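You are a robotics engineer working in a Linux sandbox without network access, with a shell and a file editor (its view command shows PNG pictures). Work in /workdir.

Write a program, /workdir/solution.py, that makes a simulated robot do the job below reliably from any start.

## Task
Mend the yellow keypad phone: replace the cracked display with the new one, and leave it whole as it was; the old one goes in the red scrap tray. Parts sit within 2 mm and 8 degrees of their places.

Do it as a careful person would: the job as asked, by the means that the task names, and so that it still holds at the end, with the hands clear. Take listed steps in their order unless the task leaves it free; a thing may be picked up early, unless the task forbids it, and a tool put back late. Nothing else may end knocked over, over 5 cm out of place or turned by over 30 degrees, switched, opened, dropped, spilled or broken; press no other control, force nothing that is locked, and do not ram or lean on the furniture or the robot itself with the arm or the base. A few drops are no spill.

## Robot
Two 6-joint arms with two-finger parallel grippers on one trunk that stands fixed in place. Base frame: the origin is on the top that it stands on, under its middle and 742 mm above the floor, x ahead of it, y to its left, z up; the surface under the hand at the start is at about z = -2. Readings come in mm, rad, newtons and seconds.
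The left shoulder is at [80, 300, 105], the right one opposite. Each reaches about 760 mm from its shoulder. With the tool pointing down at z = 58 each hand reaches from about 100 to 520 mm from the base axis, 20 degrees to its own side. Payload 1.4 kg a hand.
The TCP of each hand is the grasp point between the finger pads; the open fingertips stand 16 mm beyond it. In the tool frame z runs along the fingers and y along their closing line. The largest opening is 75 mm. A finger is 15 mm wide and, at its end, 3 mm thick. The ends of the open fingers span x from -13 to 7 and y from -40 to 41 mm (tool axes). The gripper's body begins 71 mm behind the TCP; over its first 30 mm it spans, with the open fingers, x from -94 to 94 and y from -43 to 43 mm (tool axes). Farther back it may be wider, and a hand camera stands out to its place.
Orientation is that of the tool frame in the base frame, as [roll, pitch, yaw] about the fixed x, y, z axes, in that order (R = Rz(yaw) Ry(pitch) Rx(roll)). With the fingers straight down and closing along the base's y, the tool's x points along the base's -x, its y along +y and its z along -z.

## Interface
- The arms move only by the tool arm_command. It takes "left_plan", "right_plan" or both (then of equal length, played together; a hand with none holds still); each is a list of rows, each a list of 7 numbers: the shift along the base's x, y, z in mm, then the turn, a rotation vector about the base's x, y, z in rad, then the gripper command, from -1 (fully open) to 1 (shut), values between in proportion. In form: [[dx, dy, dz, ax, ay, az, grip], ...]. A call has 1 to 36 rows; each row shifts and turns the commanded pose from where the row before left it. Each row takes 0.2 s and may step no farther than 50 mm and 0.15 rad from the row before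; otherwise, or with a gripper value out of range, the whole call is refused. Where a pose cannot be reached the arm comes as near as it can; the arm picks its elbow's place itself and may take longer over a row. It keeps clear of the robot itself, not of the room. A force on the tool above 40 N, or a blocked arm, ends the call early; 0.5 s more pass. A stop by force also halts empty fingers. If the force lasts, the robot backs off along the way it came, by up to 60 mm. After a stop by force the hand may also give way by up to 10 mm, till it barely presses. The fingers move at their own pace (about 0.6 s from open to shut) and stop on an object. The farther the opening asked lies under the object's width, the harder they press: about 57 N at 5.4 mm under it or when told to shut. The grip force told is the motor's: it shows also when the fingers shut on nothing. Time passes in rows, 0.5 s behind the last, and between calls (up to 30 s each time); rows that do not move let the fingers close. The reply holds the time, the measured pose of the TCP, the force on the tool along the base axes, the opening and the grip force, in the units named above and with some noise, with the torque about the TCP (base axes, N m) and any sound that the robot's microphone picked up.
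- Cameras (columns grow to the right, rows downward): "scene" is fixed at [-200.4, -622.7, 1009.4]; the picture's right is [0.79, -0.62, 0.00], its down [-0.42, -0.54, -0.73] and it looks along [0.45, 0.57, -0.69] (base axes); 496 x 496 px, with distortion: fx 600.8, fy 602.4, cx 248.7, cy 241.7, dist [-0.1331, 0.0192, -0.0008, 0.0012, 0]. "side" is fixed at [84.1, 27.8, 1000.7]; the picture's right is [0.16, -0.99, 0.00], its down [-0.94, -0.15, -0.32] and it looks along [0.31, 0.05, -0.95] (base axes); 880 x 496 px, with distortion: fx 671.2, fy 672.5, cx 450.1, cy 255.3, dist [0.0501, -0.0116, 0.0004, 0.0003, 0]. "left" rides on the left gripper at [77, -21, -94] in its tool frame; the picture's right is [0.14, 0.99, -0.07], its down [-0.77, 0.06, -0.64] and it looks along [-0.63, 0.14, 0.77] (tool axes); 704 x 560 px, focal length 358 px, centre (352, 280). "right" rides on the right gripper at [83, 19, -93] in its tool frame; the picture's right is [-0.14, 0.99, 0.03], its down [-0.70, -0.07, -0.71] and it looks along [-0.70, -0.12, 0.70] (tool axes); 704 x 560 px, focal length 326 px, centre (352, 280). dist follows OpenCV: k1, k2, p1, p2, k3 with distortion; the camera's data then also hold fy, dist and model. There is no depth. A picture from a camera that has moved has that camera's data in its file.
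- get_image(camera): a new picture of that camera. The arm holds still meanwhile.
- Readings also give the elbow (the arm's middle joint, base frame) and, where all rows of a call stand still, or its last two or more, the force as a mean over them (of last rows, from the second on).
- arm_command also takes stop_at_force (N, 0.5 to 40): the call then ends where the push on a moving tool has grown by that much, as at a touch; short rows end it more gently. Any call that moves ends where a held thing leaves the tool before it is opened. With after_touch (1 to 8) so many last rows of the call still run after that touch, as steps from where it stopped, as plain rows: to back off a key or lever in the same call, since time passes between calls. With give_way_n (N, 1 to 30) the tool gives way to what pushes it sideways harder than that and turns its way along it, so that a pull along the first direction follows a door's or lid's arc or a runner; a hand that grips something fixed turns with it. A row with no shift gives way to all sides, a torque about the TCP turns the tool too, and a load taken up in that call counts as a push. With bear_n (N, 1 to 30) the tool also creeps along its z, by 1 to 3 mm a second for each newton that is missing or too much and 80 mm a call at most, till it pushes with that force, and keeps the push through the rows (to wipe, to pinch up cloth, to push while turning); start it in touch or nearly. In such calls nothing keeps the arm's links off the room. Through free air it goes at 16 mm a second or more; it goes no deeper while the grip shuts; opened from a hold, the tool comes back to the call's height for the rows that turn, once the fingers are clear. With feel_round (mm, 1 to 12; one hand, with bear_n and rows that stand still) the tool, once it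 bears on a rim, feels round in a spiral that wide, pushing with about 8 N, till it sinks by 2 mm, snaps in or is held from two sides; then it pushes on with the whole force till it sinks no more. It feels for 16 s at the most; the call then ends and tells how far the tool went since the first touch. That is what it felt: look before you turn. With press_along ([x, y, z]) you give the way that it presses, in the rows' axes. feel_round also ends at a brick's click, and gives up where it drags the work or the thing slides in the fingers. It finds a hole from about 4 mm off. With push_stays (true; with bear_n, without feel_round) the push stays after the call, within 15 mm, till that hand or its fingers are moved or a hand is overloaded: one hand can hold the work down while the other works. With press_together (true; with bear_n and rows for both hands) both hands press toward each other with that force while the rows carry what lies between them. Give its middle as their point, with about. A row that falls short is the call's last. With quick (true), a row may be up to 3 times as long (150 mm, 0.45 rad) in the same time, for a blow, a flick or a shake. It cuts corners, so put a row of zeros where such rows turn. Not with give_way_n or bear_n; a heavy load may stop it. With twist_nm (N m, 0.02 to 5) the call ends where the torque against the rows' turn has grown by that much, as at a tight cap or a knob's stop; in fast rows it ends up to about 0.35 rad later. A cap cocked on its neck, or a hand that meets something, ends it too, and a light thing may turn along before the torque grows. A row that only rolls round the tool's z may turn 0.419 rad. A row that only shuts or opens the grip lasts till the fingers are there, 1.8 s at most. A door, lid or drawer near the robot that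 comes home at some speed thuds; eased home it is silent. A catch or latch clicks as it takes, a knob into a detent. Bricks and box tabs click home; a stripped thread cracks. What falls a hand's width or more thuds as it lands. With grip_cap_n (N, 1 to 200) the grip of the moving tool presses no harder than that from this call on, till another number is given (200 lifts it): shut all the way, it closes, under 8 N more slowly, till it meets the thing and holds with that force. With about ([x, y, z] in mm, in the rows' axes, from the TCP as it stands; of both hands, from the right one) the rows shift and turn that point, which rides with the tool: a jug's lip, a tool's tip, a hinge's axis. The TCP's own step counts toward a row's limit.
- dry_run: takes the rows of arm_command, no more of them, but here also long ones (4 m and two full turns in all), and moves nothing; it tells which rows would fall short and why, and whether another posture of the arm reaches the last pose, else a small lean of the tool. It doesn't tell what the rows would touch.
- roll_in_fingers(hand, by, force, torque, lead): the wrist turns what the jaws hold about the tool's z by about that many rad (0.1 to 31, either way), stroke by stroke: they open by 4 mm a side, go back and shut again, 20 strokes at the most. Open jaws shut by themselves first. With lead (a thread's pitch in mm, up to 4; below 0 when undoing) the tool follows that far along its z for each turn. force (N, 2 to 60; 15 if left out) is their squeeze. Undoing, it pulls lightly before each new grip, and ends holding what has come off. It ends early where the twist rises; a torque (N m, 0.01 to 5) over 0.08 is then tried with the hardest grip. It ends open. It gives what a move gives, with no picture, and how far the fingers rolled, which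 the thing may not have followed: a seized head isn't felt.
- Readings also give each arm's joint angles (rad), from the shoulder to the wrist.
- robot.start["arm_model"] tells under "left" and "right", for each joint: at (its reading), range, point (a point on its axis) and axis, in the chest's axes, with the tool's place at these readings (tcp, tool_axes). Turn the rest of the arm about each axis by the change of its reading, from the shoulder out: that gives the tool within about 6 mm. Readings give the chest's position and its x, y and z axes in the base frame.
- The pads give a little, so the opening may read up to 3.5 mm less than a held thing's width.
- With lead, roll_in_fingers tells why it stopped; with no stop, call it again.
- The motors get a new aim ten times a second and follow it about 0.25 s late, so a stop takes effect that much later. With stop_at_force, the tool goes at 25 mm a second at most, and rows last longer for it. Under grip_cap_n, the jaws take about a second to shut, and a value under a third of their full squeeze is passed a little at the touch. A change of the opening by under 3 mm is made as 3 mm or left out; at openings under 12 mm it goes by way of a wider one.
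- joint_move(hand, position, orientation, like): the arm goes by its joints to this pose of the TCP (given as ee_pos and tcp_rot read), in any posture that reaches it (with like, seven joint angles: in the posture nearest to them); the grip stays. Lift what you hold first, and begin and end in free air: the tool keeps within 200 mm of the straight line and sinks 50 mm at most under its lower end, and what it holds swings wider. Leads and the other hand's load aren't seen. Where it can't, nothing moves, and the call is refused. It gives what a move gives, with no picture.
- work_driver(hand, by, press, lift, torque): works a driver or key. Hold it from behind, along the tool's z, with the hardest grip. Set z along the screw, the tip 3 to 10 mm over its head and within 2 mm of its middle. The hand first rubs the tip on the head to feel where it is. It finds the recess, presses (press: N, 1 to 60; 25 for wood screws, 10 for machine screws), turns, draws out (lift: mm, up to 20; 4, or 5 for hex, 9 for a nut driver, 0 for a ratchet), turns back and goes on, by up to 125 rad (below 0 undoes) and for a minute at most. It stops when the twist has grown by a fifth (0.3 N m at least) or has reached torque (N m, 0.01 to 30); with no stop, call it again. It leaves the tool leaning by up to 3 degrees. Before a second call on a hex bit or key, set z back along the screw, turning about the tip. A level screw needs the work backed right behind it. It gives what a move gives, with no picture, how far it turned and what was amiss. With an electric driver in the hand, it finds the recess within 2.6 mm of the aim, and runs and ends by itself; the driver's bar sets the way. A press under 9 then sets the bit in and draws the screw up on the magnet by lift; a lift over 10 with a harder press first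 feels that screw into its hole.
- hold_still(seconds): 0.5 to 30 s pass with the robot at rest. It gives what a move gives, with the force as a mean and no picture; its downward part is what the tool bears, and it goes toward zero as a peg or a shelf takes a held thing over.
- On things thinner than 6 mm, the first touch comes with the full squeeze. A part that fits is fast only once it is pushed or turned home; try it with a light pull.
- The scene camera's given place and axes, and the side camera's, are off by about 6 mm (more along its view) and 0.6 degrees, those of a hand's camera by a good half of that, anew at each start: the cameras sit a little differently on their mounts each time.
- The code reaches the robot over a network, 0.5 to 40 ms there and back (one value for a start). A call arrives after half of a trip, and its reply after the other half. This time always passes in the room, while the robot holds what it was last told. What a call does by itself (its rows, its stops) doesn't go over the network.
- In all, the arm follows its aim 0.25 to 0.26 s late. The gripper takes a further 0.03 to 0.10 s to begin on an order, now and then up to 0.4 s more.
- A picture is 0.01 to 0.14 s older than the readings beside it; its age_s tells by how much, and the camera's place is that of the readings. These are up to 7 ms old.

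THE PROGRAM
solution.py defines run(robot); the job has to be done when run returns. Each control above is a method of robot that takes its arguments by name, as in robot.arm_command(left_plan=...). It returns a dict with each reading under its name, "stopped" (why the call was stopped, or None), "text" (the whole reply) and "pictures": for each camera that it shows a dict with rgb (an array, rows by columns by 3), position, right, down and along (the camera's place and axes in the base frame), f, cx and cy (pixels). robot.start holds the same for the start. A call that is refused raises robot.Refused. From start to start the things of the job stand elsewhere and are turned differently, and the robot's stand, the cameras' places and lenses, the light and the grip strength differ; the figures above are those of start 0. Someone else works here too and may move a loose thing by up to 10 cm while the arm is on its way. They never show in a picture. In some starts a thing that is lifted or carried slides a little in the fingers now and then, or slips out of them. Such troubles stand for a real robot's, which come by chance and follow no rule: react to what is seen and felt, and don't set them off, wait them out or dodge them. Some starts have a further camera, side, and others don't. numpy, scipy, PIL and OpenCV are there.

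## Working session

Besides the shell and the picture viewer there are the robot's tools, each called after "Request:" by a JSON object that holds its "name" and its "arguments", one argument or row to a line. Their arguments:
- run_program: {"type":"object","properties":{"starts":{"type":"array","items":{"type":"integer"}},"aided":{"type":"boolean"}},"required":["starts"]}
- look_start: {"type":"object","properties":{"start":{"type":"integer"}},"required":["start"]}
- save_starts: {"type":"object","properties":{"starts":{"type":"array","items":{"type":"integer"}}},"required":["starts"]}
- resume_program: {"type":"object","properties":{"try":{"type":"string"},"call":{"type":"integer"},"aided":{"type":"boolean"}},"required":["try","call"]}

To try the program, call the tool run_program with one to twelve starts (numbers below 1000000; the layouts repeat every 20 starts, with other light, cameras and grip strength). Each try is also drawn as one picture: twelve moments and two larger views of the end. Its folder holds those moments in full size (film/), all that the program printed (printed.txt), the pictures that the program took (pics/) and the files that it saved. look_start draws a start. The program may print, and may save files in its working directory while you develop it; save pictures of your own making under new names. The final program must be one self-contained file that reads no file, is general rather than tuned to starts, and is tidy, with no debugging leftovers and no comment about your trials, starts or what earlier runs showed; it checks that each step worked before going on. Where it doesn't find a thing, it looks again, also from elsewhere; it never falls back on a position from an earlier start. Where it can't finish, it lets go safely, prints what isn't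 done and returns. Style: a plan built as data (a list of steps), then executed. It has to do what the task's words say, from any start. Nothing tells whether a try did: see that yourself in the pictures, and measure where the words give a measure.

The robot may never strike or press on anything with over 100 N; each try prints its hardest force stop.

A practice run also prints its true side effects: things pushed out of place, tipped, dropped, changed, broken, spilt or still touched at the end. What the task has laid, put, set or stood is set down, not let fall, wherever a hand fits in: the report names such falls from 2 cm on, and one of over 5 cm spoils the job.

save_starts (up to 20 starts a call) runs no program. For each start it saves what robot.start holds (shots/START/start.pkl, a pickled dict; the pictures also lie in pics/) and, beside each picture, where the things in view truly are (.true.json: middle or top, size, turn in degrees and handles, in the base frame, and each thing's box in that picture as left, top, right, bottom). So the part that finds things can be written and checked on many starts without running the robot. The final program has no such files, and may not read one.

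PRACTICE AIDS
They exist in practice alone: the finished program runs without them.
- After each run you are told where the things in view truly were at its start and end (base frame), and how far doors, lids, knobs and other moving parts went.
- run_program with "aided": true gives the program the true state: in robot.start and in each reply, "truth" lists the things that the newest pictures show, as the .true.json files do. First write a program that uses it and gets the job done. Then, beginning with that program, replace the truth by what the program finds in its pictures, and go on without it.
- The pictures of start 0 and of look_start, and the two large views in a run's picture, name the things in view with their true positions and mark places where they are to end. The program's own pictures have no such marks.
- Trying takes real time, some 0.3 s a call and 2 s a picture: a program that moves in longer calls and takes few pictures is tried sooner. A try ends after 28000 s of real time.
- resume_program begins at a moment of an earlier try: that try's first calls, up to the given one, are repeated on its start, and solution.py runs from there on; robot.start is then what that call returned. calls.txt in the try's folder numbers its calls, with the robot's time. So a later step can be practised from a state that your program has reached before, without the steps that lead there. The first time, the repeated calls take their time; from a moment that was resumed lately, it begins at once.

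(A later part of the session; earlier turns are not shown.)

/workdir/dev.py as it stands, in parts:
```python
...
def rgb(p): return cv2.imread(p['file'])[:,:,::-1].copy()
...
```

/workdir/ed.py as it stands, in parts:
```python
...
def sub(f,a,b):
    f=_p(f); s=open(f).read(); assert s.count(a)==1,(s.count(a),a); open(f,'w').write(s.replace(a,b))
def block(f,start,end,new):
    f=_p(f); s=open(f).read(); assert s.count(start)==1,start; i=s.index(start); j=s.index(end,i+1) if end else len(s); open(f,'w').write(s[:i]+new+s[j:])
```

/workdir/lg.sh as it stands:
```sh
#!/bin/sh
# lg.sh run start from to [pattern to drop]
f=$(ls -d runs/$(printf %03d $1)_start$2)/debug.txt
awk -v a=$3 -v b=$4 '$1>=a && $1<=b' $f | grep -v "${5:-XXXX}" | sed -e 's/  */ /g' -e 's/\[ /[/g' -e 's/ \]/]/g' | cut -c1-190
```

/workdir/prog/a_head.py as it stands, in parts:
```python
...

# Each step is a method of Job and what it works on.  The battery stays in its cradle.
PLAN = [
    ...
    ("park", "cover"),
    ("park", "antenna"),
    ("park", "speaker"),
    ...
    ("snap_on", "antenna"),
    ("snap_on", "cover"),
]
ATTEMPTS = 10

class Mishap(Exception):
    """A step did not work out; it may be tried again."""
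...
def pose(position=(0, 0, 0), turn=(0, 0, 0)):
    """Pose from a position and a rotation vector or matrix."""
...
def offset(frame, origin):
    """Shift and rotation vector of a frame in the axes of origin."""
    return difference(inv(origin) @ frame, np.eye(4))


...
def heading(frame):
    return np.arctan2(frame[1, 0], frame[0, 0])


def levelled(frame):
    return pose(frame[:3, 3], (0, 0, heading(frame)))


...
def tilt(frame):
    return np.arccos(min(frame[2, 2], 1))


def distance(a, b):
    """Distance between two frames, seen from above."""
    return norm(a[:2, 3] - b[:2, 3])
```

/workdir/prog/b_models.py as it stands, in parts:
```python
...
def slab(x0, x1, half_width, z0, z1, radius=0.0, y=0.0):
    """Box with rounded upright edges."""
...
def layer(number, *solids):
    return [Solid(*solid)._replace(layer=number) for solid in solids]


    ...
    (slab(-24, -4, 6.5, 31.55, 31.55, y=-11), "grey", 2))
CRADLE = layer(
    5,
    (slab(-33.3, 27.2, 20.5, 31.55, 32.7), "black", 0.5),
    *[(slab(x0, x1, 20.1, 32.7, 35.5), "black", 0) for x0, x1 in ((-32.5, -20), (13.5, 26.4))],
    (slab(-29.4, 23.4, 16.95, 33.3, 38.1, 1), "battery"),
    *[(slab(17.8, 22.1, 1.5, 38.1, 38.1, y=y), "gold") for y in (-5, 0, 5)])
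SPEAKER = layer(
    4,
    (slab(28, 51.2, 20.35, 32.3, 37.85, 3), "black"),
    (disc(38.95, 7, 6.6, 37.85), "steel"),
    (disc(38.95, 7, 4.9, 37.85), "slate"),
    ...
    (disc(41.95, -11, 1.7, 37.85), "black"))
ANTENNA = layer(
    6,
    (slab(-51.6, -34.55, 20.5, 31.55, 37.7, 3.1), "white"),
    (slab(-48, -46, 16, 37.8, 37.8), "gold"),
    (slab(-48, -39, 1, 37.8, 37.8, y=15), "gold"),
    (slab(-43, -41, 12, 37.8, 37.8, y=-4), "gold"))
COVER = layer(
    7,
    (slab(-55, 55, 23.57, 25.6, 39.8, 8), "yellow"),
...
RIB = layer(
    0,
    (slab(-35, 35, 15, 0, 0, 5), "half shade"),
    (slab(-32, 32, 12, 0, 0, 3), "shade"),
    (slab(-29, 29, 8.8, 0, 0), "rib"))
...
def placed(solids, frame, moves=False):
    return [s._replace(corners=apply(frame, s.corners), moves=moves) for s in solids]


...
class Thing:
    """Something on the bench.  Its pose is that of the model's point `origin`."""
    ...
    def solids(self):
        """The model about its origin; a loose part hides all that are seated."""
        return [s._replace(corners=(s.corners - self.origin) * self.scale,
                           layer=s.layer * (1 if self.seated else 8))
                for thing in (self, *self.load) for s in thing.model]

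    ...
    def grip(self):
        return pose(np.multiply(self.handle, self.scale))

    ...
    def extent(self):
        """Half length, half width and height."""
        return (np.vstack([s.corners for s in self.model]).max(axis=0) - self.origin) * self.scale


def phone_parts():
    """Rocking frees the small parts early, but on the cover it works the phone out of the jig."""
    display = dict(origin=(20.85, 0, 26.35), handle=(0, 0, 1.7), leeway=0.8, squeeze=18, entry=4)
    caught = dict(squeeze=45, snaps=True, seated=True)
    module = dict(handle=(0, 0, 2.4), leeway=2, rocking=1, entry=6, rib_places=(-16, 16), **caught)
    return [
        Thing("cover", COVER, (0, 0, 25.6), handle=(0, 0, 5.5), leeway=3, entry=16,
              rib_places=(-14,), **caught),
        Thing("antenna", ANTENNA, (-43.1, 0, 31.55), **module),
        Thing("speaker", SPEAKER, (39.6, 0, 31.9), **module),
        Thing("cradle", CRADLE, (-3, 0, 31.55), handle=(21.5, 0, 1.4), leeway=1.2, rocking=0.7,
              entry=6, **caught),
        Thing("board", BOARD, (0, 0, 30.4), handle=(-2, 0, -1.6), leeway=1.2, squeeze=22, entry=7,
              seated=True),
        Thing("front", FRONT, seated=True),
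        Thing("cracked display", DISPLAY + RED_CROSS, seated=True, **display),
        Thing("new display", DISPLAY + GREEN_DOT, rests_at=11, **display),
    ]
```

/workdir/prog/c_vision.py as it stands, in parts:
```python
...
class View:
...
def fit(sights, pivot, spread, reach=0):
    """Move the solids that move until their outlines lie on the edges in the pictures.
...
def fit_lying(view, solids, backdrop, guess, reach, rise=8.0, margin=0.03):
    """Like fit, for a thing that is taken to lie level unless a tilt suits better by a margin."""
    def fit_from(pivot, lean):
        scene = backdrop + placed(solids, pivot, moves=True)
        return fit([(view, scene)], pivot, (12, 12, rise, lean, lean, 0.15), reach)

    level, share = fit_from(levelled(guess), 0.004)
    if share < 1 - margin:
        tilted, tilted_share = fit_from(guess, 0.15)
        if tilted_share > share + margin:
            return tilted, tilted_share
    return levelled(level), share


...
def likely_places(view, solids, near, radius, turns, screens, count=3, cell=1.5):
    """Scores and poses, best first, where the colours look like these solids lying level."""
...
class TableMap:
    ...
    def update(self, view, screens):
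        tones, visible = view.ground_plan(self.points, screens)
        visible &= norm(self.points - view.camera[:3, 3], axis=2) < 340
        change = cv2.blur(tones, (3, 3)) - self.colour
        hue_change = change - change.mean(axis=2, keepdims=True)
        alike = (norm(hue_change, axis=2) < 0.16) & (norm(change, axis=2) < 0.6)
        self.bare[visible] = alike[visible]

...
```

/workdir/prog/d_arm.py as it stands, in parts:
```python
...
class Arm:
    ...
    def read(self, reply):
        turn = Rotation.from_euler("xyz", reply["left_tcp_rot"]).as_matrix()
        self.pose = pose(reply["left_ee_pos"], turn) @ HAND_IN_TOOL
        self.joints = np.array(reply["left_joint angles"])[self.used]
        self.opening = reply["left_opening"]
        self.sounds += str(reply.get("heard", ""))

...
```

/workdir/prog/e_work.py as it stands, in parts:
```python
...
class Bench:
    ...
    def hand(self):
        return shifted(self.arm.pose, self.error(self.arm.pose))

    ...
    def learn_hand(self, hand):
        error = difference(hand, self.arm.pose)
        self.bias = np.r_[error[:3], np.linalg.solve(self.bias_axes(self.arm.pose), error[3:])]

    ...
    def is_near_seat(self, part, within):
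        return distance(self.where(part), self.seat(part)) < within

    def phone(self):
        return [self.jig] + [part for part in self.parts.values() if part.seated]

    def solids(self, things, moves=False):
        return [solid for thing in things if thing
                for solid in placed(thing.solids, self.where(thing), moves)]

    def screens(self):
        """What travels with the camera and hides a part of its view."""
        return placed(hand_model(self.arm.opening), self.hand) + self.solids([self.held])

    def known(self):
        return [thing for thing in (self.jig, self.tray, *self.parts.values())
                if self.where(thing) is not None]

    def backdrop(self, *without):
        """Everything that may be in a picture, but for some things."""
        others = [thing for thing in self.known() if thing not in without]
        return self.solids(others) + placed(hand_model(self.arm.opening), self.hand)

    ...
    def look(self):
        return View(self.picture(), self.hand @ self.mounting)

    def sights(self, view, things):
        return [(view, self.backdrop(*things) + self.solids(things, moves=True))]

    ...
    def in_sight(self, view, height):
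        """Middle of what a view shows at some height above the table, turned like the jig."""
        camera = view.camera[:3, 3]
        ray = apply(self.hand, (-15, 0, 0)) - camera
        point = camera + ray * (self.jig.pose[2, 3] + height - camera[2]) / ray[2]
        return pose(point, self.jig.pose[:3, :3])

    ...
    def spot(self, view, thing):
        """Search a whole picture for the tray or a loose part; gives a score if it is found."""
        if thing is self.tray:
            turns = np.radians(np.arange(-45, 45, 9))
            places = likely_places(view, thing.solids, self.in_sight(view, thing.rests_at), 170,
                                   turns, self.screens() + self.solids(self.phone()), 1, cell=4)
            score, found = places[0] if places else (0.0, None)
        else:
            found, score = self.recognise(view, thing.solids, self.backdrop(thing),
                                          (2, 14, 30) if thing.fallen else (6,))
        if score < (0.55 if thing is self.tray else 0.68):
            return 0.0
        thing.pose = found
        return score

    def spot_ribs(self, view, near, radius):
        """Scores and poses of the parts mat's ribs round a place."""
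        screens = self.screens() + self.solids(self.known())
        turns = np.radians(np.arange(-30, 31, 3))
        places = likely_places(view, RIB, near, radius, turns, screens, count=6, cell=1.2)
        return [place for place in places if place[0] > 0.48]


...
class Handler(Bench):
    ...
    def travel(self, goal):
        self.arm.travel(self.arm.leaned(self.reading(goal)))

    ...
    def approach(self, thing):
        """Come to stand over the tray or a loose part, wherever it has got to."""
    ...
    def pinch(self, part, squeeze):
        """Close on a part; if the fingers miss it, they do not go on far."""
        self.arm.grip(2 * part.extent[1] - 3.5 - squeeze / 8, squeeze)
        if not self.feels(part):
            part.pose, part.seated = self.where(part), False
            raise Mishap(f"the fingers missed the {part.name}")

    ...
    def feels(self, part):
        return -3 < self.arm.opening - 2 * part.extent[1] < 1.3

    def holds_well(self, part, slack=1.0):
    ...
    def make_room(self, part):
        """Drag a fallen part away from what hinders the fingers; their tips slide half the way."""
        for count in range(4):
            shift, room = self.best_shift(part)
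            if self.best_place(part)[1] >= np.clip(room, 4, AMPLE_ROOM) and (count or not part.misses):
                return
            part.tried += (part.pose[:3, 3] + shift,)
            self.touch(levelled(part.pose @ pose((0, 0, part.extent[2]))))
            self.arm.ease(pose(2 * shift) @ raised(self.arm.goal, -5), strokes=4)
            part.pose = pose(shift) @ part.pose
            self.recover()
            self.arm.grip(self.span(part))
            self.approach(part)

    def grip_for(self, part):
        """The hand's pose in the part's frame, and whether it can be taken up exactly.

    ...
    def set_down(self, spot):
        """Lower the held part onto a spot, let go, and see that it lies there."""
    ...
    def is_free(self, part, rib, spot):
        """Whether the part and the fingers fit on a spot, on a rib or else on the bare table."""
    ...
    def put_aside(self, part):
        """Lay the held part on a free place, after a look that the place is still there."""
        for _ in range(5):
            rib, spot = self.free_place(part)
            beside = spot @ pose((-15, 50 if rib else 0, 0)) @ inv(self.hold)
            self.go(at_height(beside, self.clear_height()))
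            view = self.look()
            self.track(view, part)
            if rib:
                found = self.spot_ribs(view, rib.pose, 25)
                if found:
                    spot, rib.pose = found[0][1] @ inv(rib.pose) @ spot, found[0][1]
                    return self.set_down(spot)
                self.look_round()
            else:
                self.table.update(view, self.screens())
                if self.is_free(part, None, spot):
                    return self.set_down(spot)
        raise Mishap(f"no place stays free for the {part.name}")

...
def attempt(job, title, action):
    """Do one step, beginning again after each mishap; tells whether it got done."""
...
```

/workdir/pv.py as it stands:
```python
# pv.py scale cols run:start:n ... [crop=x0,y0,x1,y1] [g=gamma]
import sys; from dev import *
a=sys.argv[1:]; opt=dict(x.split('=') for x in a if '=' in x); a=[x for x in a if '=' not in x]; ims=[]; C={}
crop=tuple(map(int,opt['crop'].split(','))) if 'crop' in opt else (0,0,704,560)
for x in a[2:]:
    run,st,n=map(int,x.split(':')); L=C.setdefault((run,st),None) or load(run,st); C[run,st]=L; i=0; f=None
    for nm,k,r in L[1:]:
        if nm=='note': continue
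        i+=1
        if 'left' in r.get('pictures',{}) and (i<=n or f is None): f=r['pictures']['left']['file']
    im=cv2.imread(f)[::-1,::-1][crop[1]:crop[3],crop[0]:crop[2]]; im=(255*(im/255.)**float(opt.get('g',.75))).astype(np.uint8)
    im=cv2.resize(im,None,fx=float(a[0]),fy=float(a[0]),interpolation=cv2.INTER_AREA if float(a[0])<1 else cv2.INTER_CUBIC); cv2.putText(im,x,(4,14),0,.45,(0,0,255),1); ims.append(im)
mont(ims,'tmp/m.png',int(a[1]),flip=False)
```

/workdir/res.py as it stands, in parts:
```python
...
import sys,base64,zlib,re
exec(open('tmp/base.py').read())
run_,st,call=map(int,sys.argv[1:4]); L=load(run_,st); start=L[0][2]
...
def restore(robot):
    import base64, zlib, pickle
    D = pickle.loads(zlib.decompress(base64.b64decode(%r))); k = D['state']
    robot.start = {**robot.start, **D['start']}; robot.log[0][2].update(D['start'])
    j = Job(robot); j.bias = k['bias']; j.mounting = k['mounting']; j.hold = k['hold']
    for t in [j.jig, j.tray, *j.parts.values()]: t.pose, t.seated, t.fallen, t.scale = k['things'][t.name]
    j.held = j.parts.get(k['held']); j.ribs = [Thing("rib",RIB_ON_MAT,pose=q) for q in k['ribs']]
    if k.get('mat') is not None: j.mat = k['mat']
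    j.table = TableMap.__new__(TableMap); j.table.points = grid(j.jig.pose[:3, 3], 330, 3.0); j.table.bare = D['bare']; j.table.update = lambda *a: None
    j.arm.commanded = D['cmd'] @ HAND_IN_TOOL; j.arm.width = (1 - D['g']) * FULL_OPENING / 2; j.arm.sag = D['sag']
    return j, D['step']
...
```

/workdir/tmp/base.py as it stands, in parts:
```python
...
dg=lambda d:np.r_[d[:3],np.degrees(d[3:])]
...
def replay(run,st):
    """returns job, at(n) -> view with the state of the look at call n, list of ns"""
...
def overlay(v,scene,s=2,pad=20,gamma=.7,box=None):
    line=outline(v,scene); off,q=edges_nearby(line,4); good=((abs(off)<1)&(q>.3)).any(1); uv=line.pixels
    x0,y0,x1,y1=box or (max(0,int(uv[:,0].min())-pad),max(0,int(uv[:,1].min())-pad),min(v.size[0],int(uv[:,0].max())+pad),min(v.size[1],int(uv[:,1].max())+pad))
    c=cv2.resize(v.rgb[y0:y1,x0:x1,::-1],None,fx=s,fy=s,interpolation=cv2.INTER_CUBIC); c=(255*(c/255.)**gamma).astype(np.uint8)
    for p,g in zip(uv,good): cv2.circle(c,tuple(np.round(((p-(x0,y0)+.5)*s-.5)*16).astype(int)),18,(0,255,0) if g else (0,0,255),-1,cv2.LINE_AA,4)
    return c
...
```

View /workdir/tmp/m.png

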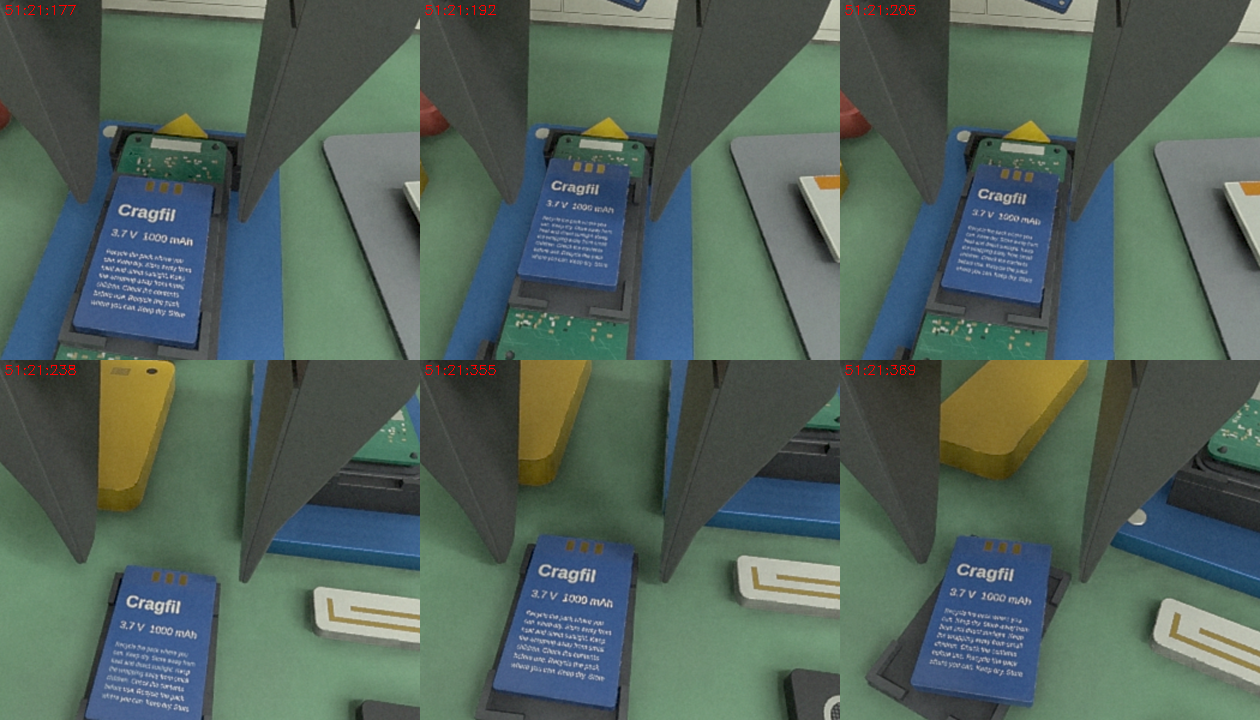

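```bash
cd /workdir && ./lg.sh 51 24 312 350 "travel" | sed 's/sag.*//' | cut -c1-100; echo ...; ./lg.sh 51 24 486 530 "travel\|settle\|grip \|recover\|hover\|grasp" | cut -c1-140; echo; ./lg.sh 51 27 225 275 "travel\|settle\|grip " | cut -c1-100 | head -24; grep "spot scrap" runs/051_start27/debug.txt | head -6 | sed 's/  */ /g'
```

```text
312 580 settle [-0.79 -0.29 -1.71 0.19 0.15 0.04] 
313 580 see [0.99] hand-part [-1.58 1.4 11.14 0.17 -10.13 0.09]
315 586 grip 28.4 33.7
316 586 see [0.98] hand-part [-0.58 0.03 -3.21 0.03 -10.3 -0.07]
316 586 lift new display
318 590 see [0.93] hold [-0.54 0.03 -3.23 0.03 -10.34 -0.1]
318 590 place table [-200. 0.]
321 605 set_down
325 616 settle [-1.13 0.68 -0.31 0.15 -0.02 0.12] 
327 625 lowered [0.44 0.24 5.92 0.09 0.04 -0.3]
327 625 release
328 626 grip 46.1 45.6
330 630 see [0.96] hand-part [-0.49 3.96 16.55 0.64 -11.89 -0.56]
330 630 grasp new display
331 631 grip 46.1 45.6
331 631 approach new display
335 639 settle [-0.1 -0.01 -0.16 -0.23 -0.05 -0.12] 
336 639 see [0.78, 0.87] hand-part [-0.72 0.76 9.63 -0.86 -3.27 -0.73]
337 644 settle [-0.05 0.52 -0.02 -0.07 0.03 -0.11] 
338 644 see [0.82, 0.87] hand-part [-0.09 0.13 2.59 0.58 3.24 0.03]
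339 650 settle [-0.48 0.49 0.08 -0.18 -0.06 0.22] 
340 650 see [0.63, 0.84] hand-part [-0.73 0.63 1.17 -1.03 -2.9 -0.15]
341 656 settle [0.89 0.37 0.21 0.05 -0.05 0.04] 
342 656 see [0.83, 0.87] hand-part [0.76 0.14 2.69 0.9 2.78 0.49]
343 661 settle [0.4 -0.22 0.3 0.12 0.04 -0.05] 
344 661 see [0.66, 0.84] hand-part [0.61 0.42 1.35 -0.9 -2.77 -0.48]
347 674 settle [0.13 -0.23 0.32 -0.05 0.07 -0.12] 
348 674 see [0.85, 0.87] hand-part [0.47 -0.7 2.71 0.97 2.89 0.43]
349 680 settle [0.79 -0.91 0.21 -0.36 -0.22 0.07] 
350 680 see [0.74, 0.85] hand-part [0.63 -0.54 1.06 -0.99 -3.01 -0.3]
350 680 !! MISHAP the fingers do not come to rest beside the new display 
350 680 recover
...
486 1054 see [0.94] hand-part [-2.38 1.11 8.03 0.11 0.24 -0.02]
488 1060 see [0.9, 0.89] hand-part [-2.37 -0.62 -2. 0.11 0.24 0.04]
490 1061 see [0.88, 0.89] hand-part [-2.55 0.12 -1.92 0.06 0.24 -0.02]
490 1061 lift board
492 1065 see [0.93] hold [-2.43 0.15 -2.03 0.52 0.19 -0.01]
495 1070 see [1.0, 0.93] hold [-2.45 0.17 -2.07 0.68 0.05 -0.06] seat [1.44 0.98 13.47 -0.11 0.01 0.32]
497 1074 see [0.99, 0.93] hold [-2.54 0.16 -2. 0.65 0.03 -0.04] seat [-0.54 -0.1 6.57 0.12 -0.07 -0.12]
499 1082 lowered [-0.24 0.2 1.66 0. -0.07 0.11]
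500 1082 see [0.99, 0.88] hold [-2.47 0.14 -2.28 0.41 -0.4 -0.04] seat [-0.43 -0.17 1.96 0.29 0.33 0.04]
500 1082 misfit board held [-0.43 -0.17 1.96 0.29 0.33 0.04]
500 1082 !! MISHAP the board is not in its seat 
502 1087 == mount board
503 1087 see [0.99, 0.92] hold [-2.47 0.17 -2.16 0.57 -0.27 -0.03] seat [0. 0.71 12.42 -0.38 -0.17 -0.34]
505 1088 see [0.98, 0.93] hold [-2.35 0.23 -2.35 0.62 -0.41 -0.15] seat [-0.54 -2.1 13.32 -0.34 0.12 0.07]
507 1093 see [1.0, 0.92] hold [-2.55 0.16 -2.1 0.61 -0.3 -0.04] seat [0.34 0. 6.38 0.1 -0.05 -0.05]
509 1100 lowered [-0.01 -0.4 -0.02 0.09 -0.17 -0.05]
510 1100 see [0.96, 0.9] hold [-2.63 0.14 -2.03 0.52 -0.54 -0.06] seat [-0.23 -0.13 -0.03 0.23 0.11 -0.06]
510 1100 misfit board held [-0.23 -0.13 -0.03 0.23 0.11 -0.06]
510 1100 release
513 1104 see [0.94, 0.95] hand-part [-2.91 0.44 9.13 0.45 -0.86 -0.12] seat [-0.18 -0.18 -0. 0. 0. -0.07]
513 1104 misfit board free [-0.18 -0.18 -0. 0. 0. -0.07]
513 1104 == snap_on cradle
514 1105 approach cradle
521 1118 see [0.88, 0.9] hand-part [20.19 -0.15 15.51 -0.27 -0.23 -0.26]
525 1131 see [0.87, 0.9] hand-part [21.22 0.4 1.98 0.07 -0.01 -0.09]
526 1132 !! MISHAP the fingers missed the cradle 
529 1138 == snap_on cradle
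530 1139 approach cradle

227 416 see [0.99] hand-part [-1.1 0.1 0.63 -0.11 0.06 -0.03]
227 416 lift cracked display
229 419 see [0.97, 1.0] hold [-1.19 0.06 0.76 -0.03 0.19 -0.05] seat [0.49 -1.03 8.85 -0.23 -0.29 -0
229 419 approach scrap tray
232 424 spot scrap tray 0.74 0 [80.85 162.32 4. 0. 0. 0.]
232 424 set_down
238 446 lowered [0.73 -0.46 -1.35 0.09 -0.15 0.12]
238 446 release
241 450 see [0.97] hand-part [0.16 1.16 11.36 -0.17 -0.23 0.2]
241 450 approach scrap tray
243 452 spot scrap tray 0.0 0 
243 452 search scrap tray
245 454 spot scrap tray 0.0 0 
247 456 spot scrap tray 0.0 0 
249 459 spot scrap tray 0.6 0 [82.33 168.87 4. 0. 0. 9.]
251 462 spot scrap tray 0.0 0 
251 462 search scrap tray
253 465 spot scrap tray 0.0 0 
255 467 spot scrap tray 0.0 0 
257 470 spot scrap tray 0.58 0 [82.73 166.96 4. 0. 0. 9.]
259 473 spot scrap tray 0.0 0 
259 473 search scrap tray
261 475 spot scrap tray 0.0 0 
263 477 spot scrap tray 0.0 0 
 34 52 spot scrap tray 0.68 0 [ 83.94 164.79 4. 0. 0. 0. ]
 36 57 spot scrap tray 0.6 0 [ 93.46 169.16 4. 0. 0. 0. ]
 38 63 spot scrap tray 0.0 0 
 40 69 spot scrap tray 0.0 0 
 42 75 spot scrap tray 0.0 0 
 44 80 spot scrap tray 0.0 0 
```

```bash
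cd /workdir && python pv.py 0.6 3 51:24:330 51:24:340 51:24:525 51:27:243 51:28:$(grep "ribs" runs/051_start28/debug.txt | sed -n 11p | awk '{print $1}') 51:26:38; grep -h "spot scrap" runs/05[01]_start2[0-689]/debug.txt | awk '$1>100{printf "%s ",$6}'; echo; grep "place \|ribs\|==" runs/051_start28/debug.txt | head -26 | sed -e 's/  */ /g' -e 's/\.0,/,/g' | cut -c1-150
```

```text
0.78 0.59 0.77 0.62 0.81 0.66 0.8 0.68 0.83 0.67 
 1 0 == calibrate
 10 7 == measure
 30 41 == survey
 32 44 ribs []
 34 50 ribs []
 36 56 ribs [(0.59, 174, 60, 8), (0.52, 284, 100, 8), (0.5, 242, 95, 8)]
 38 61 ribs [(0.73, 255, 9, 5), (0.64, 182, 1, 5), (0.59, 248, 70, 8), (0.58, 174, 61, 5)]
 40 66 ribs [(0.6, 174, 60, 5), (0.58, 248, 70, 5), (0.56, 179, -0, 8), (0.54, 257, 10, 8)]
 42 71 ribs [(0.58, 252, 8, 8), (0.55, 249, 68, 5), (0.55, 340, 19, 8)]
 42 71 == park cover
 80 118 place table [-150. -10.]
 90 145 == park antenna
120 192 place rib [-106. -108.]
122 197 ribs [(0.55, 174, 59, 5)]
130 218 == park speaker
162 270 place rib [ -40. -177.]
164 276 ribs [(0.5, 256, 9, 8)]
172 296 == park cradle
204 351 place rib [ -97. -170.]
206 357 ribs [(0.52, 182, -0, 5)]
214 378 == park board
226 400 place rib [ -16. -119.]
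228 403 ribs []
230 407 ribs []
232 410 ribs []
234 415 ribs [(0.58, 245, 131, 14), (0.55, 50, 169, 2), (0.55, 248, 71, 11), (0.51, 174, 60, 8)]
```

View /workdir/tmp/m.png

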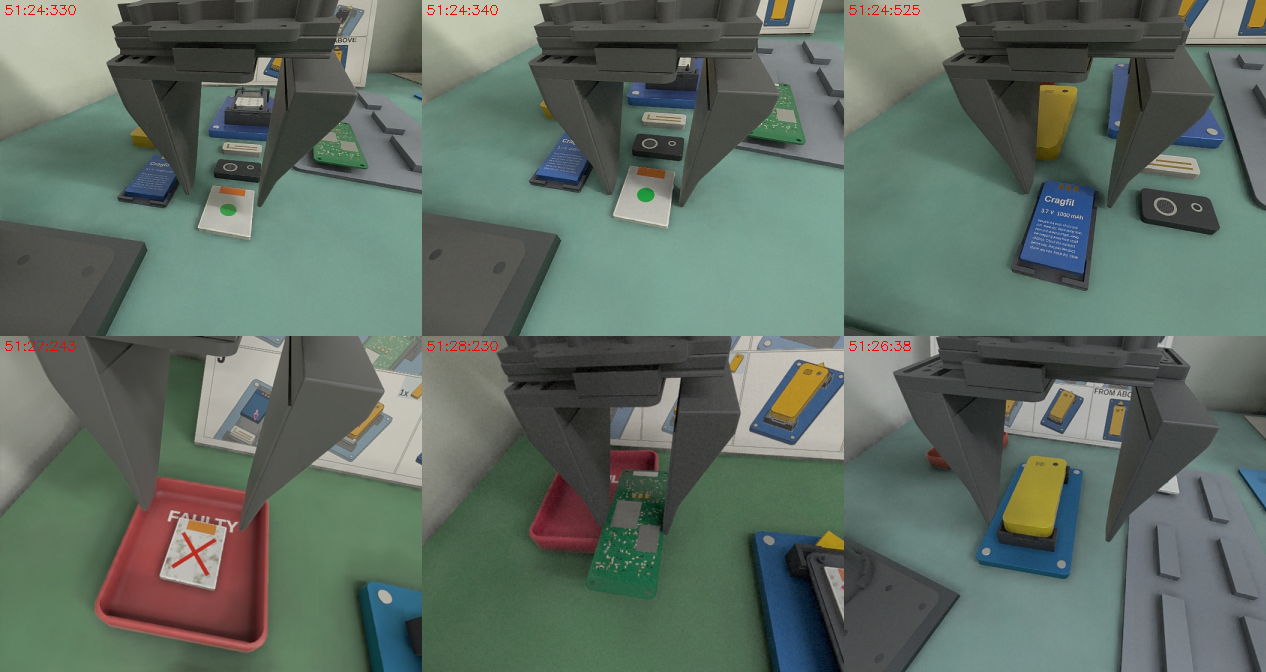

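```bash
cd /workdir && cat > tmp/t.py <<'E'
exec(open('tmp/base.py').read())
import re
for run,st in [(51,24),(50,23),(51,22),(51,29)]:
    j,at,ns=replay(run,st); txt=open(f'runs/{run:03d}_start{st}/debug.txt').read().split('\n'); cur=None; rows=[]
    for l in txt:
        w=l.split()
        if len(w)>3 and w[2]=='approach' and 'tray' not in l: cur=' '.join(w[3:]); cnt=0
        if len(w)>2 and w[2] in('grip','!!'): cur=None
        if cur and len(w)>2 and w[2]=='see' and cnt<2: rows.append((int(w[0]),cur)); cnt+=1
    seen={}
    for n,name in rows:
        seen[name]=seen.get(name,0)+1
        if seen[name]>(4 if 'disp' in name else 2): continue
        v=at(n); p=j.parts[name]
        def f(lean):
            g=levelled(p.pose); r,s=fit([(v,j.backdrop(p)+placed(p.solids,g,True))],g,(12,12,8,lean,lean,.15),16); o=dg(offset(j.hand,r)); return '%.2f z%5.1f r%5.1f p%5.1f'%(s,o[2],o[3],o[4])
        a,b=f(.004),f(.15); h=j.hand
        moved,sh=fit(j.sights(v,j.phone()),h,(6,6,6,.015,.015,.02),24); j.learn_hand(h@inv(moved)@h); v.camera=j.hand@j.mounting; p.pose=j.hand@inv(h)@p.pose
        print(st,n,name[:5],'R%3.0f'%distance(h,j.arm.base),a,'|',b,'| jig %.2f'%sh,f(.004))
E
python - < tmp/t.py
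```

```text
24 226 cradl R342 0.76 z 15.5 r  0.7 p -2.7 | 0.80 z 16.3 r -0.3 p -0.2 | jig 0.95 0.76 z 15.6 r  0.8 p -2.6
24 228 cradl R343 0.90 z 15.9 r -0.1 p -0.1 | 0.88 z 16.0 r -1.0 p  0.6 | jig 0.94 0.90 z 15.9 r -0.2 p  0.0
24 313 new d R481 0.99 z 11.1 r  0.2 p-10.2 | 1.00 z 11.0 r  0.6 p-10.3 | jig 0.99 0.99 z 11.2 r  0.5 p-10.0
24 336 new d R178 0.78 z  9.5 r -0.2 p -0.1 | 0.87 z  9.6 r -0.9 p -3.3 | jig 1.00 0.78 z  9.5 r -0.0 p -0.1
24 338 new d R179 0.82 z  2.6 r  0.6 p  3.1 | 0.87 z  1.5 r  0.1 p  0.6 | jig 0.00 0.82 z  2.6 r  0.6 p  3.1
24 359 new d R178 0.74 z  9.9 r  0.1 p  0.1 | 0.87 z  9.0 r -0.6 p -2.9 | jig 1.00 0.74 z  9.9 r  0.3 p  0.0
24 486 board R316 0.94 z  8.0 r  0.2 p  0.3 | 0.93 z  7.9 r  1.0 p  0.2 | jig 0.96 0.93 z  7.9 r  1.0 p  0.2
24 488 board R317 0.90 z -2.0 r  0.2 p  0.2 | 0.89 z -2.3 r  1.3 p  0.2 | jig 0.96 0.91 z -2.3 r  1.2 p  0.2
24 573 speak R207 1.00 z 16.5 r  0.0 p -0.1 | 1.00 z 16.3 r  0.1 p -1.0 | jig 0.91 1.00 z 16.3 r  0.1 p -0.6
24 575 speak R207 0.98 z  3.3 r  0.0 p -0.0 | 0.98 z  2.9 r  0.2 p -1.0 | jig 0.94 0.98 z  3.1 r  0.2 p -0.5
24 603 anten R234 0.85 z 15.1 r -0.0 p  0.2 | 0.85 z 14.9 r  0.4 p -0.4 | jig 0.82 0.85 z 15.2 r -0.0 p  0.3
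24 605 anten R234 0.84 z  3.3 r  0.0 p  0.1 | 0.84 z  3.2 r  0.1 p -0.4 | jig 0.82 0.84 z  3.3 r  0.1 p  0.2
24 633 cover R226 0.99 z 22.2 r -0.1 p  0.0 | 0.99 z 22.3 r -0.6 p  0.1 | jig 0.87 0.99 z 22.3 r -0.5 p  0.0
24 635 cover R227 1.00 z  5.9 r -0.2 p  0.0 | 1.00 z  5.9 r -0.5 p  0.1 | jig 0.82 1.00 z  5.8 r -0.8 p -0.1
23 278 new d R529 1.00 z 13.8 r -0.0 p-20.6 | 1.00 z 13.8 r  0.3 p-20.6 | jig 0.00 1.00 z 13.8 r -0.0 p-20.6
23 284 new d R529 1.00 z 11.9 r  0.1 p-20.6 | 1.00 z 11.9 r  0.5 p-20.5 | jig 0.00 1.00 z 11.9 r  0.1 p-20.6
23 322 new d R528 1.00 z 14.9 r -0.0 p-20.8 | 1.00 z 14.9 r  0.4 p-20.7 | jig 0.00 1.00 z 14.9 r -0.0 p-20.8
23 348 new d R208 1.00 z  9.1 r  0.1 p  0.2 | 1.00 z  9.0 r -0.0 p -0.0 | jig 0.91 1.00 z  9.1 r -0.3 p  0.1
23 396 board R385 0.88 z  9.1 r  0.2 p  0.3 | 0.88 z  9.2 r  0.2 p  0.3 | jig 0.96 0.89 z  9.1 r  0.6 p  0.3
23 398 board R384 0.89 z  7.9 r  0.1 p  0.3 | 0.89 z  7.9 r  0.2 p  0.3 | jig 0.94 0.89 z  7.8 r  0.5 p  0.3
23 429 cradl R240 0.94 z 13.2 r  0.0 p -0.2 | 0.94 z 13.1 r  0.5 p -0.4 | jig 0.84 0.95 z 13.2 r -0.2 p -0.3
23 432 cradl R241 0.97 z  1.4 r  0.1 p -0.1 | 0.97 z  1.4 r  0.5 p -0.2 | jig 0.82 0.97 z  1.4 r  0.0 p -0.2
23 468 speak R248 1.00 z 13.0 r -0.0 p  0.0 | 1.00 z 12.9 r -1.0 p -0.8 | jig 0.83 1.00 z 12.9 r -0.7 p -0.6
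23 470 speak R250 0.98 z  2.9 r -0.1 p -0.2 | 0.99 z  2.7 r -0.7 p -1.1 | jig 0.84 0.99 z  2.8 r -0.7 p -0.7
23 499 anten R296 0.95 z 14.3 r  0.1 p -0.2 | 0.96 z 14.3 r -0.1 p -0.1 | jig 0.90 0.95 z 14.3 r -0.3 p -0.3
23 503 anten R295 0.97 z  3.6 r  0.0 p  0.0 | 0.97 z  3.6 r  0.0 p  0.1 | jig 0.86 0.97 z  3.7 r -0.4 p  0.2
23 538 cover R317 0.93 z 22.9 r -0.1 p -0.0 | 0.95 z 23.0 r -0.6 p  0.1 | jig 0.82 0.93 z 22.9 r -0.4 p  0.0
23 540 cover R318 0.90 z  7.0 r -0.1 p -0.2 | 0.89 z  7.1 r -0.5 p -0.0 | jig 0.85 0.90 z  7.1 r -0.4 p -0.1
22 260 new d R474 1.00 z 12.5 r  0.4 p-13.6 | 1.00 z 12.6 r  0.9 p-13.5 | jig 0.93 1.00 z 12.7 r  1.2 p-13.3
22 285 new d R190 0.95 z  9.7 r -0.0 p  0.1 | 0.96 z  9.5 r  0.5 p -0.4 | jig 0.90 0.97 z  9.7 r  0.4 p  0.1
22 287 new d R191 1.00 z  2.0 r -0.1 p -0.2 | 1.00 z  1.7 r  0.3 p -0.5 | jig 0.00 1.00 z  2.0 r -0.1 p -0.2
22 314 board R338 0.86 z  8.0 r  0.2 p -0.0 | 0.85 z  8.0 r  0.7 p -0.0 | jig 0.97 0.87 z  7.9 r  0.9 p -0.1
22 320 board R340 0.86 z -2.0 r  0.3 p  0.2 | 0.86 z -2.1 r  0.8 p  0.2 | jig 0.96 0.87 z -2.2 r  1.1 p  0.1
22 347 cradl R196 0.85 z 12.8 r  0.4 p  3.5 | 0.91 z 14.1 r -0.3 p  0.9 | jig 0.81 0.83 z 13.8 r -0.0 p  2.8
22 350 cradl R195 0.89 z  2.9 r -0.0 p -0.0 | 0.89 z  2.9 r -0.2 p  0.2 | jig 0.81 0.90 z  3.0 r -0.6 p -0.4
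22 380 speak R228 1.00 z 14.8 r  0.1 p  0.1 | 1.00 z 14.7 r  0.2 p -0.4 | jig 0.95 1.00 z 14.7 r  0.4 p -0.2
22 382 speak R226 0.96 z  2.3 r -0.1 p -0.2 | 0.96 z  2.1 r  0.3 p -0.8 | jig 0.98 0.96 z  2.2 r  0.2 p -0.4
22 418 anten R248 0.99 z 14.7 r  0.1 p  0.1 | 0.99 z 14.7 r  0.6 p  0.4 | jig 0.88 0.99 z 14.7 r  0.3 p  0.4
22 420 anten R248 0.99 z  1.9 r -0.0 p  0.1 | 1.00 z  1.9 r  0.8 p  0.3 | jig 0.89 0.99 z  1.9 r  0.1 p  0.1
22 447 cover R261 1.00 z 20.9 r  0.1 p  0.2 | 1.00 z 20.9 r -0.6 p  0.3 | jig 0.92 1.00 z 21.0 r -0.3 p  0.4
22 449 cover R262 0.98 z  5.6 r -0.2 p -0.1 | 0.98 z  5.7 r -0.8 p  0.0 | jig 0.85 0.98 z  5.7 r -0.6 p  0.1
29 276 new d R340 0.99 z 12.6 r -0.1 p -0.2 | 0.99 z 12.6 r  0.4 p -0.0 | jig 0.96 0.99 z 12.8 r  0.3 p  0.1
29 279 new d R340 1.00 z  1.9 r -0.0 p  0.1 | 0.99 z  2.2 r  0.2 p  0.6 | jig 0.99 0.99 z  2.0 r  0.5 p  0.3
29 314 board R267 0.91 z  8.3 r  0.1 p  0.1 | 0.92 z  8.3 r  0.5 p  0.1 | jig 0.96 0.92 z  8.0 r  1.0 p -0.1
29 319 board R269 0.91 z -1.1 r  0.1 p -0.0 | 0.91 z -1.2 r  0.6 p -0.1 | jig 0.94 0.90 z -1.4 r  1.1 p -0.2
29 342 cradl R161 0.97 z 15.0 r -0.0 p -0.0 | 0.92 z 14.9 r  0.7 p  0.7 | jig 0.92 0.95 z 15.0 r  0.3 p -0.7
29 345 cradl R161 0.94 z  1.6 r  0.0 p  0.1 | 0.93 z  1.5 r  0.7 p  0.5 | jig 0.99 0.96 z  1.6 r  0.5 p -0.5
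29 390 speak R302 0.90 z 13.6 r  0.0 p -0.1 | 0.90 z 13.4 r  0.4 p -0.7 | jig 0.87 0.89 z 13.4 r  0.8 p -0.8
29 392 speak R303 0.82 z  2.6 r  0.0 p  0.0 | 0.81 z  2.5 r  0.9 p -0.7 | jig 0.89 0.81 z  2.5 r  0.8 p -0.6
29 423 anten R240 0.95 z 15.1 r  0.1 p  0.2 | 0.95 z 14.9 r  0.9 p -0.2 | jig 0.90 0.95 z 14.9 r  0.5 p -0.3
29 425 anten R240 0.96 z  2.7 r  0.1 p  0.1 | 0.96 z  2.7 r  0.1 p  0.0 | jig 0.96 0.96 z  2.6 r  0.6 p -0.5
29 453 cover R321 0.67 z 22.2 r -0.3 p  3.2 | 0.97 z 20.8 r  0.3 p  0.3 | jig 0.74 0.65 z 21.9 r  0.3 p  3.2
29 455 cover R322 0.60 z  5.5 r -0.5 p  2.9 | 0.95 z  4.7 r  0.2 p -0.0 | jig 0.70 0.64 z  5.8 r -0.5 p  2.5
```

```bash
cd /workdir && cat > tmp/t.py <<'E'
exec(open('tmp/base.py').read())
ims=[]
for run,st,n,name in [(51,24,340,'new display'),(51,22,347,'cradle'),(51,29,453,'cover'),(51,21,489,'cradle')]:
    j,at,ns=replay(run,st); n=max(m for m in ns if m<=n); v=at(n); p=j.parts[name]
    g=levelled(p.pose); r,s=fit([(v,j.backdrop(p)+placed(p.solids,g,True))],g,(12,12,8,.004,.004,.15),16)
    im=overlay(v,j.backdrop(p)+placed(p.solids,r,True),s=3,pad=35 if st!=21 else 90); ims.append(cv2.resize(im,None,fx=420/im.shape[0],fy=420/im.shape[0],interpolation=cv2.INTER_AREA))
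cv2.imwrite('tmp/m.png',np.hstack(ims))
E
python - < tmp/t.py
```

```text
(no output)
```

View /workdir/tmp/m.png

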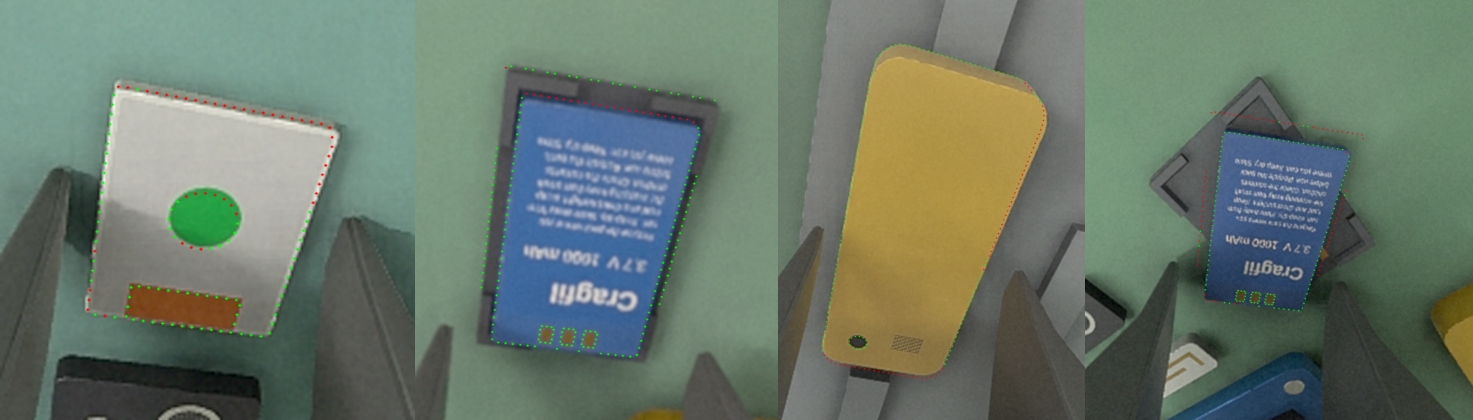

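```bash
cd /workdir && ls tmp | grep -i "leaf" | head; ls runs | head -8 | tr '\n' ' '; python - <<'E'
exec(open('tmp/base.py').read())
for run,st in [(50,23),(51,20),(51,21),(51,22),(51,24),(51,26),(51,27),(51,28),(51,29),(37,5),(37,12),(37,13)]:
    j,at,ns=replay(run,st); at([n for n in ns if n>50][0]); D=j.parts['new display'].pose; k=j.jig.scale
    R=[r.pose for r in j.ribs]; h=np.median([heading(r) for r in R]); F=pose(D[:3,3],(0,0,h))
    print(st,'k %.3f R%3.0f dyaw %.0f'%(k,distance(j.jig.pose,j.arm.base),np.degrees(heading(D)-h)),np.round(offset(D,j.jig.pose)[:2]),sorted(tuple(int(round(x)) for x in offset(r,F)[:2]/k) for r in R))
E
```

```text
002_start0 003_start0 004_start0 005_start0 005_start1 005_start2 006_start0 006_start1 23 k 1.013 R387 dyaw -1 [  63. -160.] [(-181, -57), (-179, 4), (-105, -58), (-104, 2)]
20 k 0.987 R301 dyaw -0 [  72. -154.] [(-181, -64), (-177, 4), (-103, -65), (-103, 3), (-19, -69)]
21 k 0.947 R311 dyaw -0 [  38. -109.] [(-220, -60), (-219, 4), (-132, -62), (-132, 2), (-31, -64)]
22 k 0.974 R349 dyaw 1 [  78. -121.] [(-180, -2), (-175, -70), (-104, -3), (-100, -67), (-5, -68)]
24 k 1.000 R325 dyaw -0 [ 106. -129.] [(-198, -63), (-198, 2), (-116, -64), (-116, 1), (-26, -64)]
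26 k 1.054 R215 dyaw 0 [  68. -164.] [(-188, -63), (-183, 2), (-108, -62), (-108, 2)]
27 k 1.067 R305 dyaw 1 [ 111. -112.] [(-189, -58), (-188, -3), (-113, -1), (-111, -58)]
28 k 0.920 R206 dyaw 1 [  87. -134.] [(-194, -5), (-192, -70), (-113, -1), (-112, -68), (-19, -66)]
29 k 1.018 R181 dyaw -1 [  78. -147.] [(-185, 5), (-184, -58), (-108, -59), (-108, 3), (-20, -59)]
5 k 0.950 R324 dyaw -1 [  76. -112.] [(-193, -66), (-192, 4), (-109, -67), (-109, 4), (-18, -66)]
12 k 0.964 R376 dyaw 2 [  77. -155.] [(-205, -3), (-204, -69), (-121, -1), (-120, -66)]
13 k 0.934 R270 dyaw 1 [  17. -128.] [(-222, 0), (-218, -73), (-129, -71), (-126, 1), (-26, -70)]
```

```bash
cd /workdir && cp -r prog prog_v3 && python - <<'E'
from ed import *
f='prog/a_head.py'
sub(f,'''# Each step is a method of Job and what it works on.  The battery stays in its cradle.''','''# Each step is a method of Job and what it works on.''')
sub(f,'''    ("park", "antenna"),''','''    ("park", "battery"),
    ("park", "antenna"),''')
sub(f,'''    ("snap_on", "cover"),''','''    ("mount", "battery"),
    ("snap_on", "cover"),''')
f='prog/b_models.py'
block(f,'CRADLE = layer(','SPEAKER = layer(','''CRADLE = layer(
    5,
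    (slab(-33.3, 27.2, 20.5, 31.55, 32.7), "slate"),
    *[(slab(x, x + 1.8, 6.5, 31.55, 35.5, y=y), "slate") for x in (-32.3, 24.4) for y in (-13, 13)],
    *[(slab(x, x + 13, 0.9, 31.55, 35.5, y=y), "slate") for x in (-32.3, 13.2) for y in (-19, 19)])
BATTERY = layer(
    6,
    (slab(-29.4, 23.4, 16.95, 32.7, 38.1, 1), "battery"),
    *[(slab(17.8, 22.1, 1.5, 38.1, 38.1, y=y), "gold") for y in (-5, 0, 5)])
''')
sub(f,'''ANTENNA = layer(
    6,''','''ANTENNA = layer(
    7,''')
sub(f,'''COVER = layer(
    7,''','''COVER = layer(
    8,''')
sub(f,'(1 if self.seated else 8)','(1 if self.seated else 10)')
sub(f,'''        Thing("antenna", ANTENNA''','''        Thing("battery", BATTERY, (-3, 0, 32.7), handle=(0, 0, 2), leeway=1.5, squeeze=25, entry=7,
              rib_places=(-14, 14), seated=True),
        Thing("antenna", ANTENNA''')
sub(f,'''handle=(21.5, 0, 1.4), leeway=1.2, rocking=0.7,
              entry=6, **caught),''','''handle=(21.5, 0, 0.8), leeway=0.8, rocking=0.7,
              entry=6, rib_places=(-14, 14), **caught),''')
f='prog/d_arm.py'
sub(f,'''        self.opening = reply["left_opening"]
''','''        self.opening, self.squeeze = reply["left_opening"], reply["left_grip_force"]
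''')
f='prog/e_work.py'
sub(f,'''        self.arm.grip(2 * part.extent[1] - 3.5 - squeeze / 8, squeeze)
''','''        self.arm.grip(2 * part.extent[1] - (2.6 if squeeze < 10 else 5.8), squeeze)
''')
sub(f,'''        return -3 < self.arm.opening - 2 * part.extent[1] < 1.3
''','''        return self.arm.squeeze > 3.5 and -3 < self.arm.opening - 2 * part.extent[1] < 1.3
''')
sub(f,'''            places = likely_places(view, thing.solids, self.in_sight(view, thing.rests_at), 170,
                                   turns, self.screens() + self.solids(self.phone()), 1, cell=4)''','''            places = likely_places(view, thing.solids, self.in_sight(view, thing.rests_at), 170,
                                   turns, self.backdrop(thing), count=1, cell=4)''')
sub(f,'''        screens = self.screens() + self.solids(self.known())
        turns = np.radians(np.arange(-30, 31, 3))
        places = likely_places(view, RIB, near, radius, turns, screens, count=6, cell=1.2)''','''        turns = np.radians(np.arange(-30, 31, 3))
        places = likely_places(view, RIB, near, radius, turns, self.backdrop(), count=6, cell=1.2)''')
sub(f,'''and (count or not part.misses):''','''and (count or part.misses < 2):''')
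sub(f,'''            self.approach(part)
        if part.fallen:
            self.make_room(part)''','''            self.approach(part)
            part.fallen &= not self.is_near_seat(part, 4)
        if part.fallen:
            self.make_room(part)''')
block(f,'''            if rib:
                found = self.spot_ribs''','''        raise Mishap(f"no place stays''','''            if rib:
                for _, seen in self.spot_ribs(view, rib.pose, 25)[:1]:
                    spot, rib.pose = seen @ inv(rib.pose) @ spot, seen
                return self.set_down(spot)
            self.table.update(view, self.screens())
            if self.is_free(part, None, spot):
                return self.set_down(spot)
''')
f='prog/c_vision.py'
sub(f,'''    """Like fit, for a thing that is taken to lie level unless a tilt suits better by a margin."""''','''    """Like fit; a thing that was level stays so unless a tilt suits better by a margin."""''')
sub(f,'''    level, share = fit_from(levelled(guess), 0.004)
''','''    level, share = fit_from(levelled(guess), 0.004)
    margin *= tilt(guess) < 0.035
''')
E
cat > tmp/t.py <<'E'
exec(open('tmp/base.py').read())
import itertools
j,at,ns=replay(51,21); ims=[]
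for n in ns[-8::3]:
    try: v=at(n)
    except Exception as e: print(e); break
    ims.append(cv2.resize(v.rgb[::-1,::-1,::-1][250:500,200:470],None,fx=2,fy=2,interpolation=cv2.INTER_CUBIC))
cv2.imwrite('tmp/m.png',np.hstack(ims))
E
python - < tmp/t.py
```

```text
(no output)
```

```bash
cd /workdir && sed -i "s/= k\['things'\]\[t.name\]/= k['things'].get(t.name) or (None, True, False, j.jig.scale)/" res.py && grep "== park cradle" -B2 runs/051_start22/debug.txt | cut -c1-60; cat > exp/e8.py <<'E'
def run(robot):
    j, step = restore(robot); P = j.parts
    for rep in range(2):
        for verb, name in (('park', 'battery'), ('park', 'cradle'), ('snap_on', 'cradle'), ('mount', 'battery')):
            if not attempt(j, verb + ' ' + name, lambda: getattr(j, verb)(P[name])): return
            if rep == 0 and verb == 'park' and name == 'cradle':
                j.arm.grip(75)
                for x, y, z in ((0, 0, 15), (30, 0, 15), (50, 25, 15), (50, -25, 15), (10, 30, 15)):
                    j.travel(P['cradle'].pose @ pose((x, y, z + 8))); j.look()
E
sed -i 's/^ATTEMPTS = 10/ATTEMPTS = 10/' prog/a_head.py; echo "ATTEMPTS = 3" >> exp/e8.py; n=$(grep "== park cradle" runs/051_start22/debug.txt | awk '{print $1}'); python res.py 51 22 $n e8
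```

```text
156  283       grip 51.7 51.1
158  286     see [1.0] hand-part [ 1.27 -1.99 14.24  0.14 -1
158  286 == park cradle
('park', 'cradle') None 158
```

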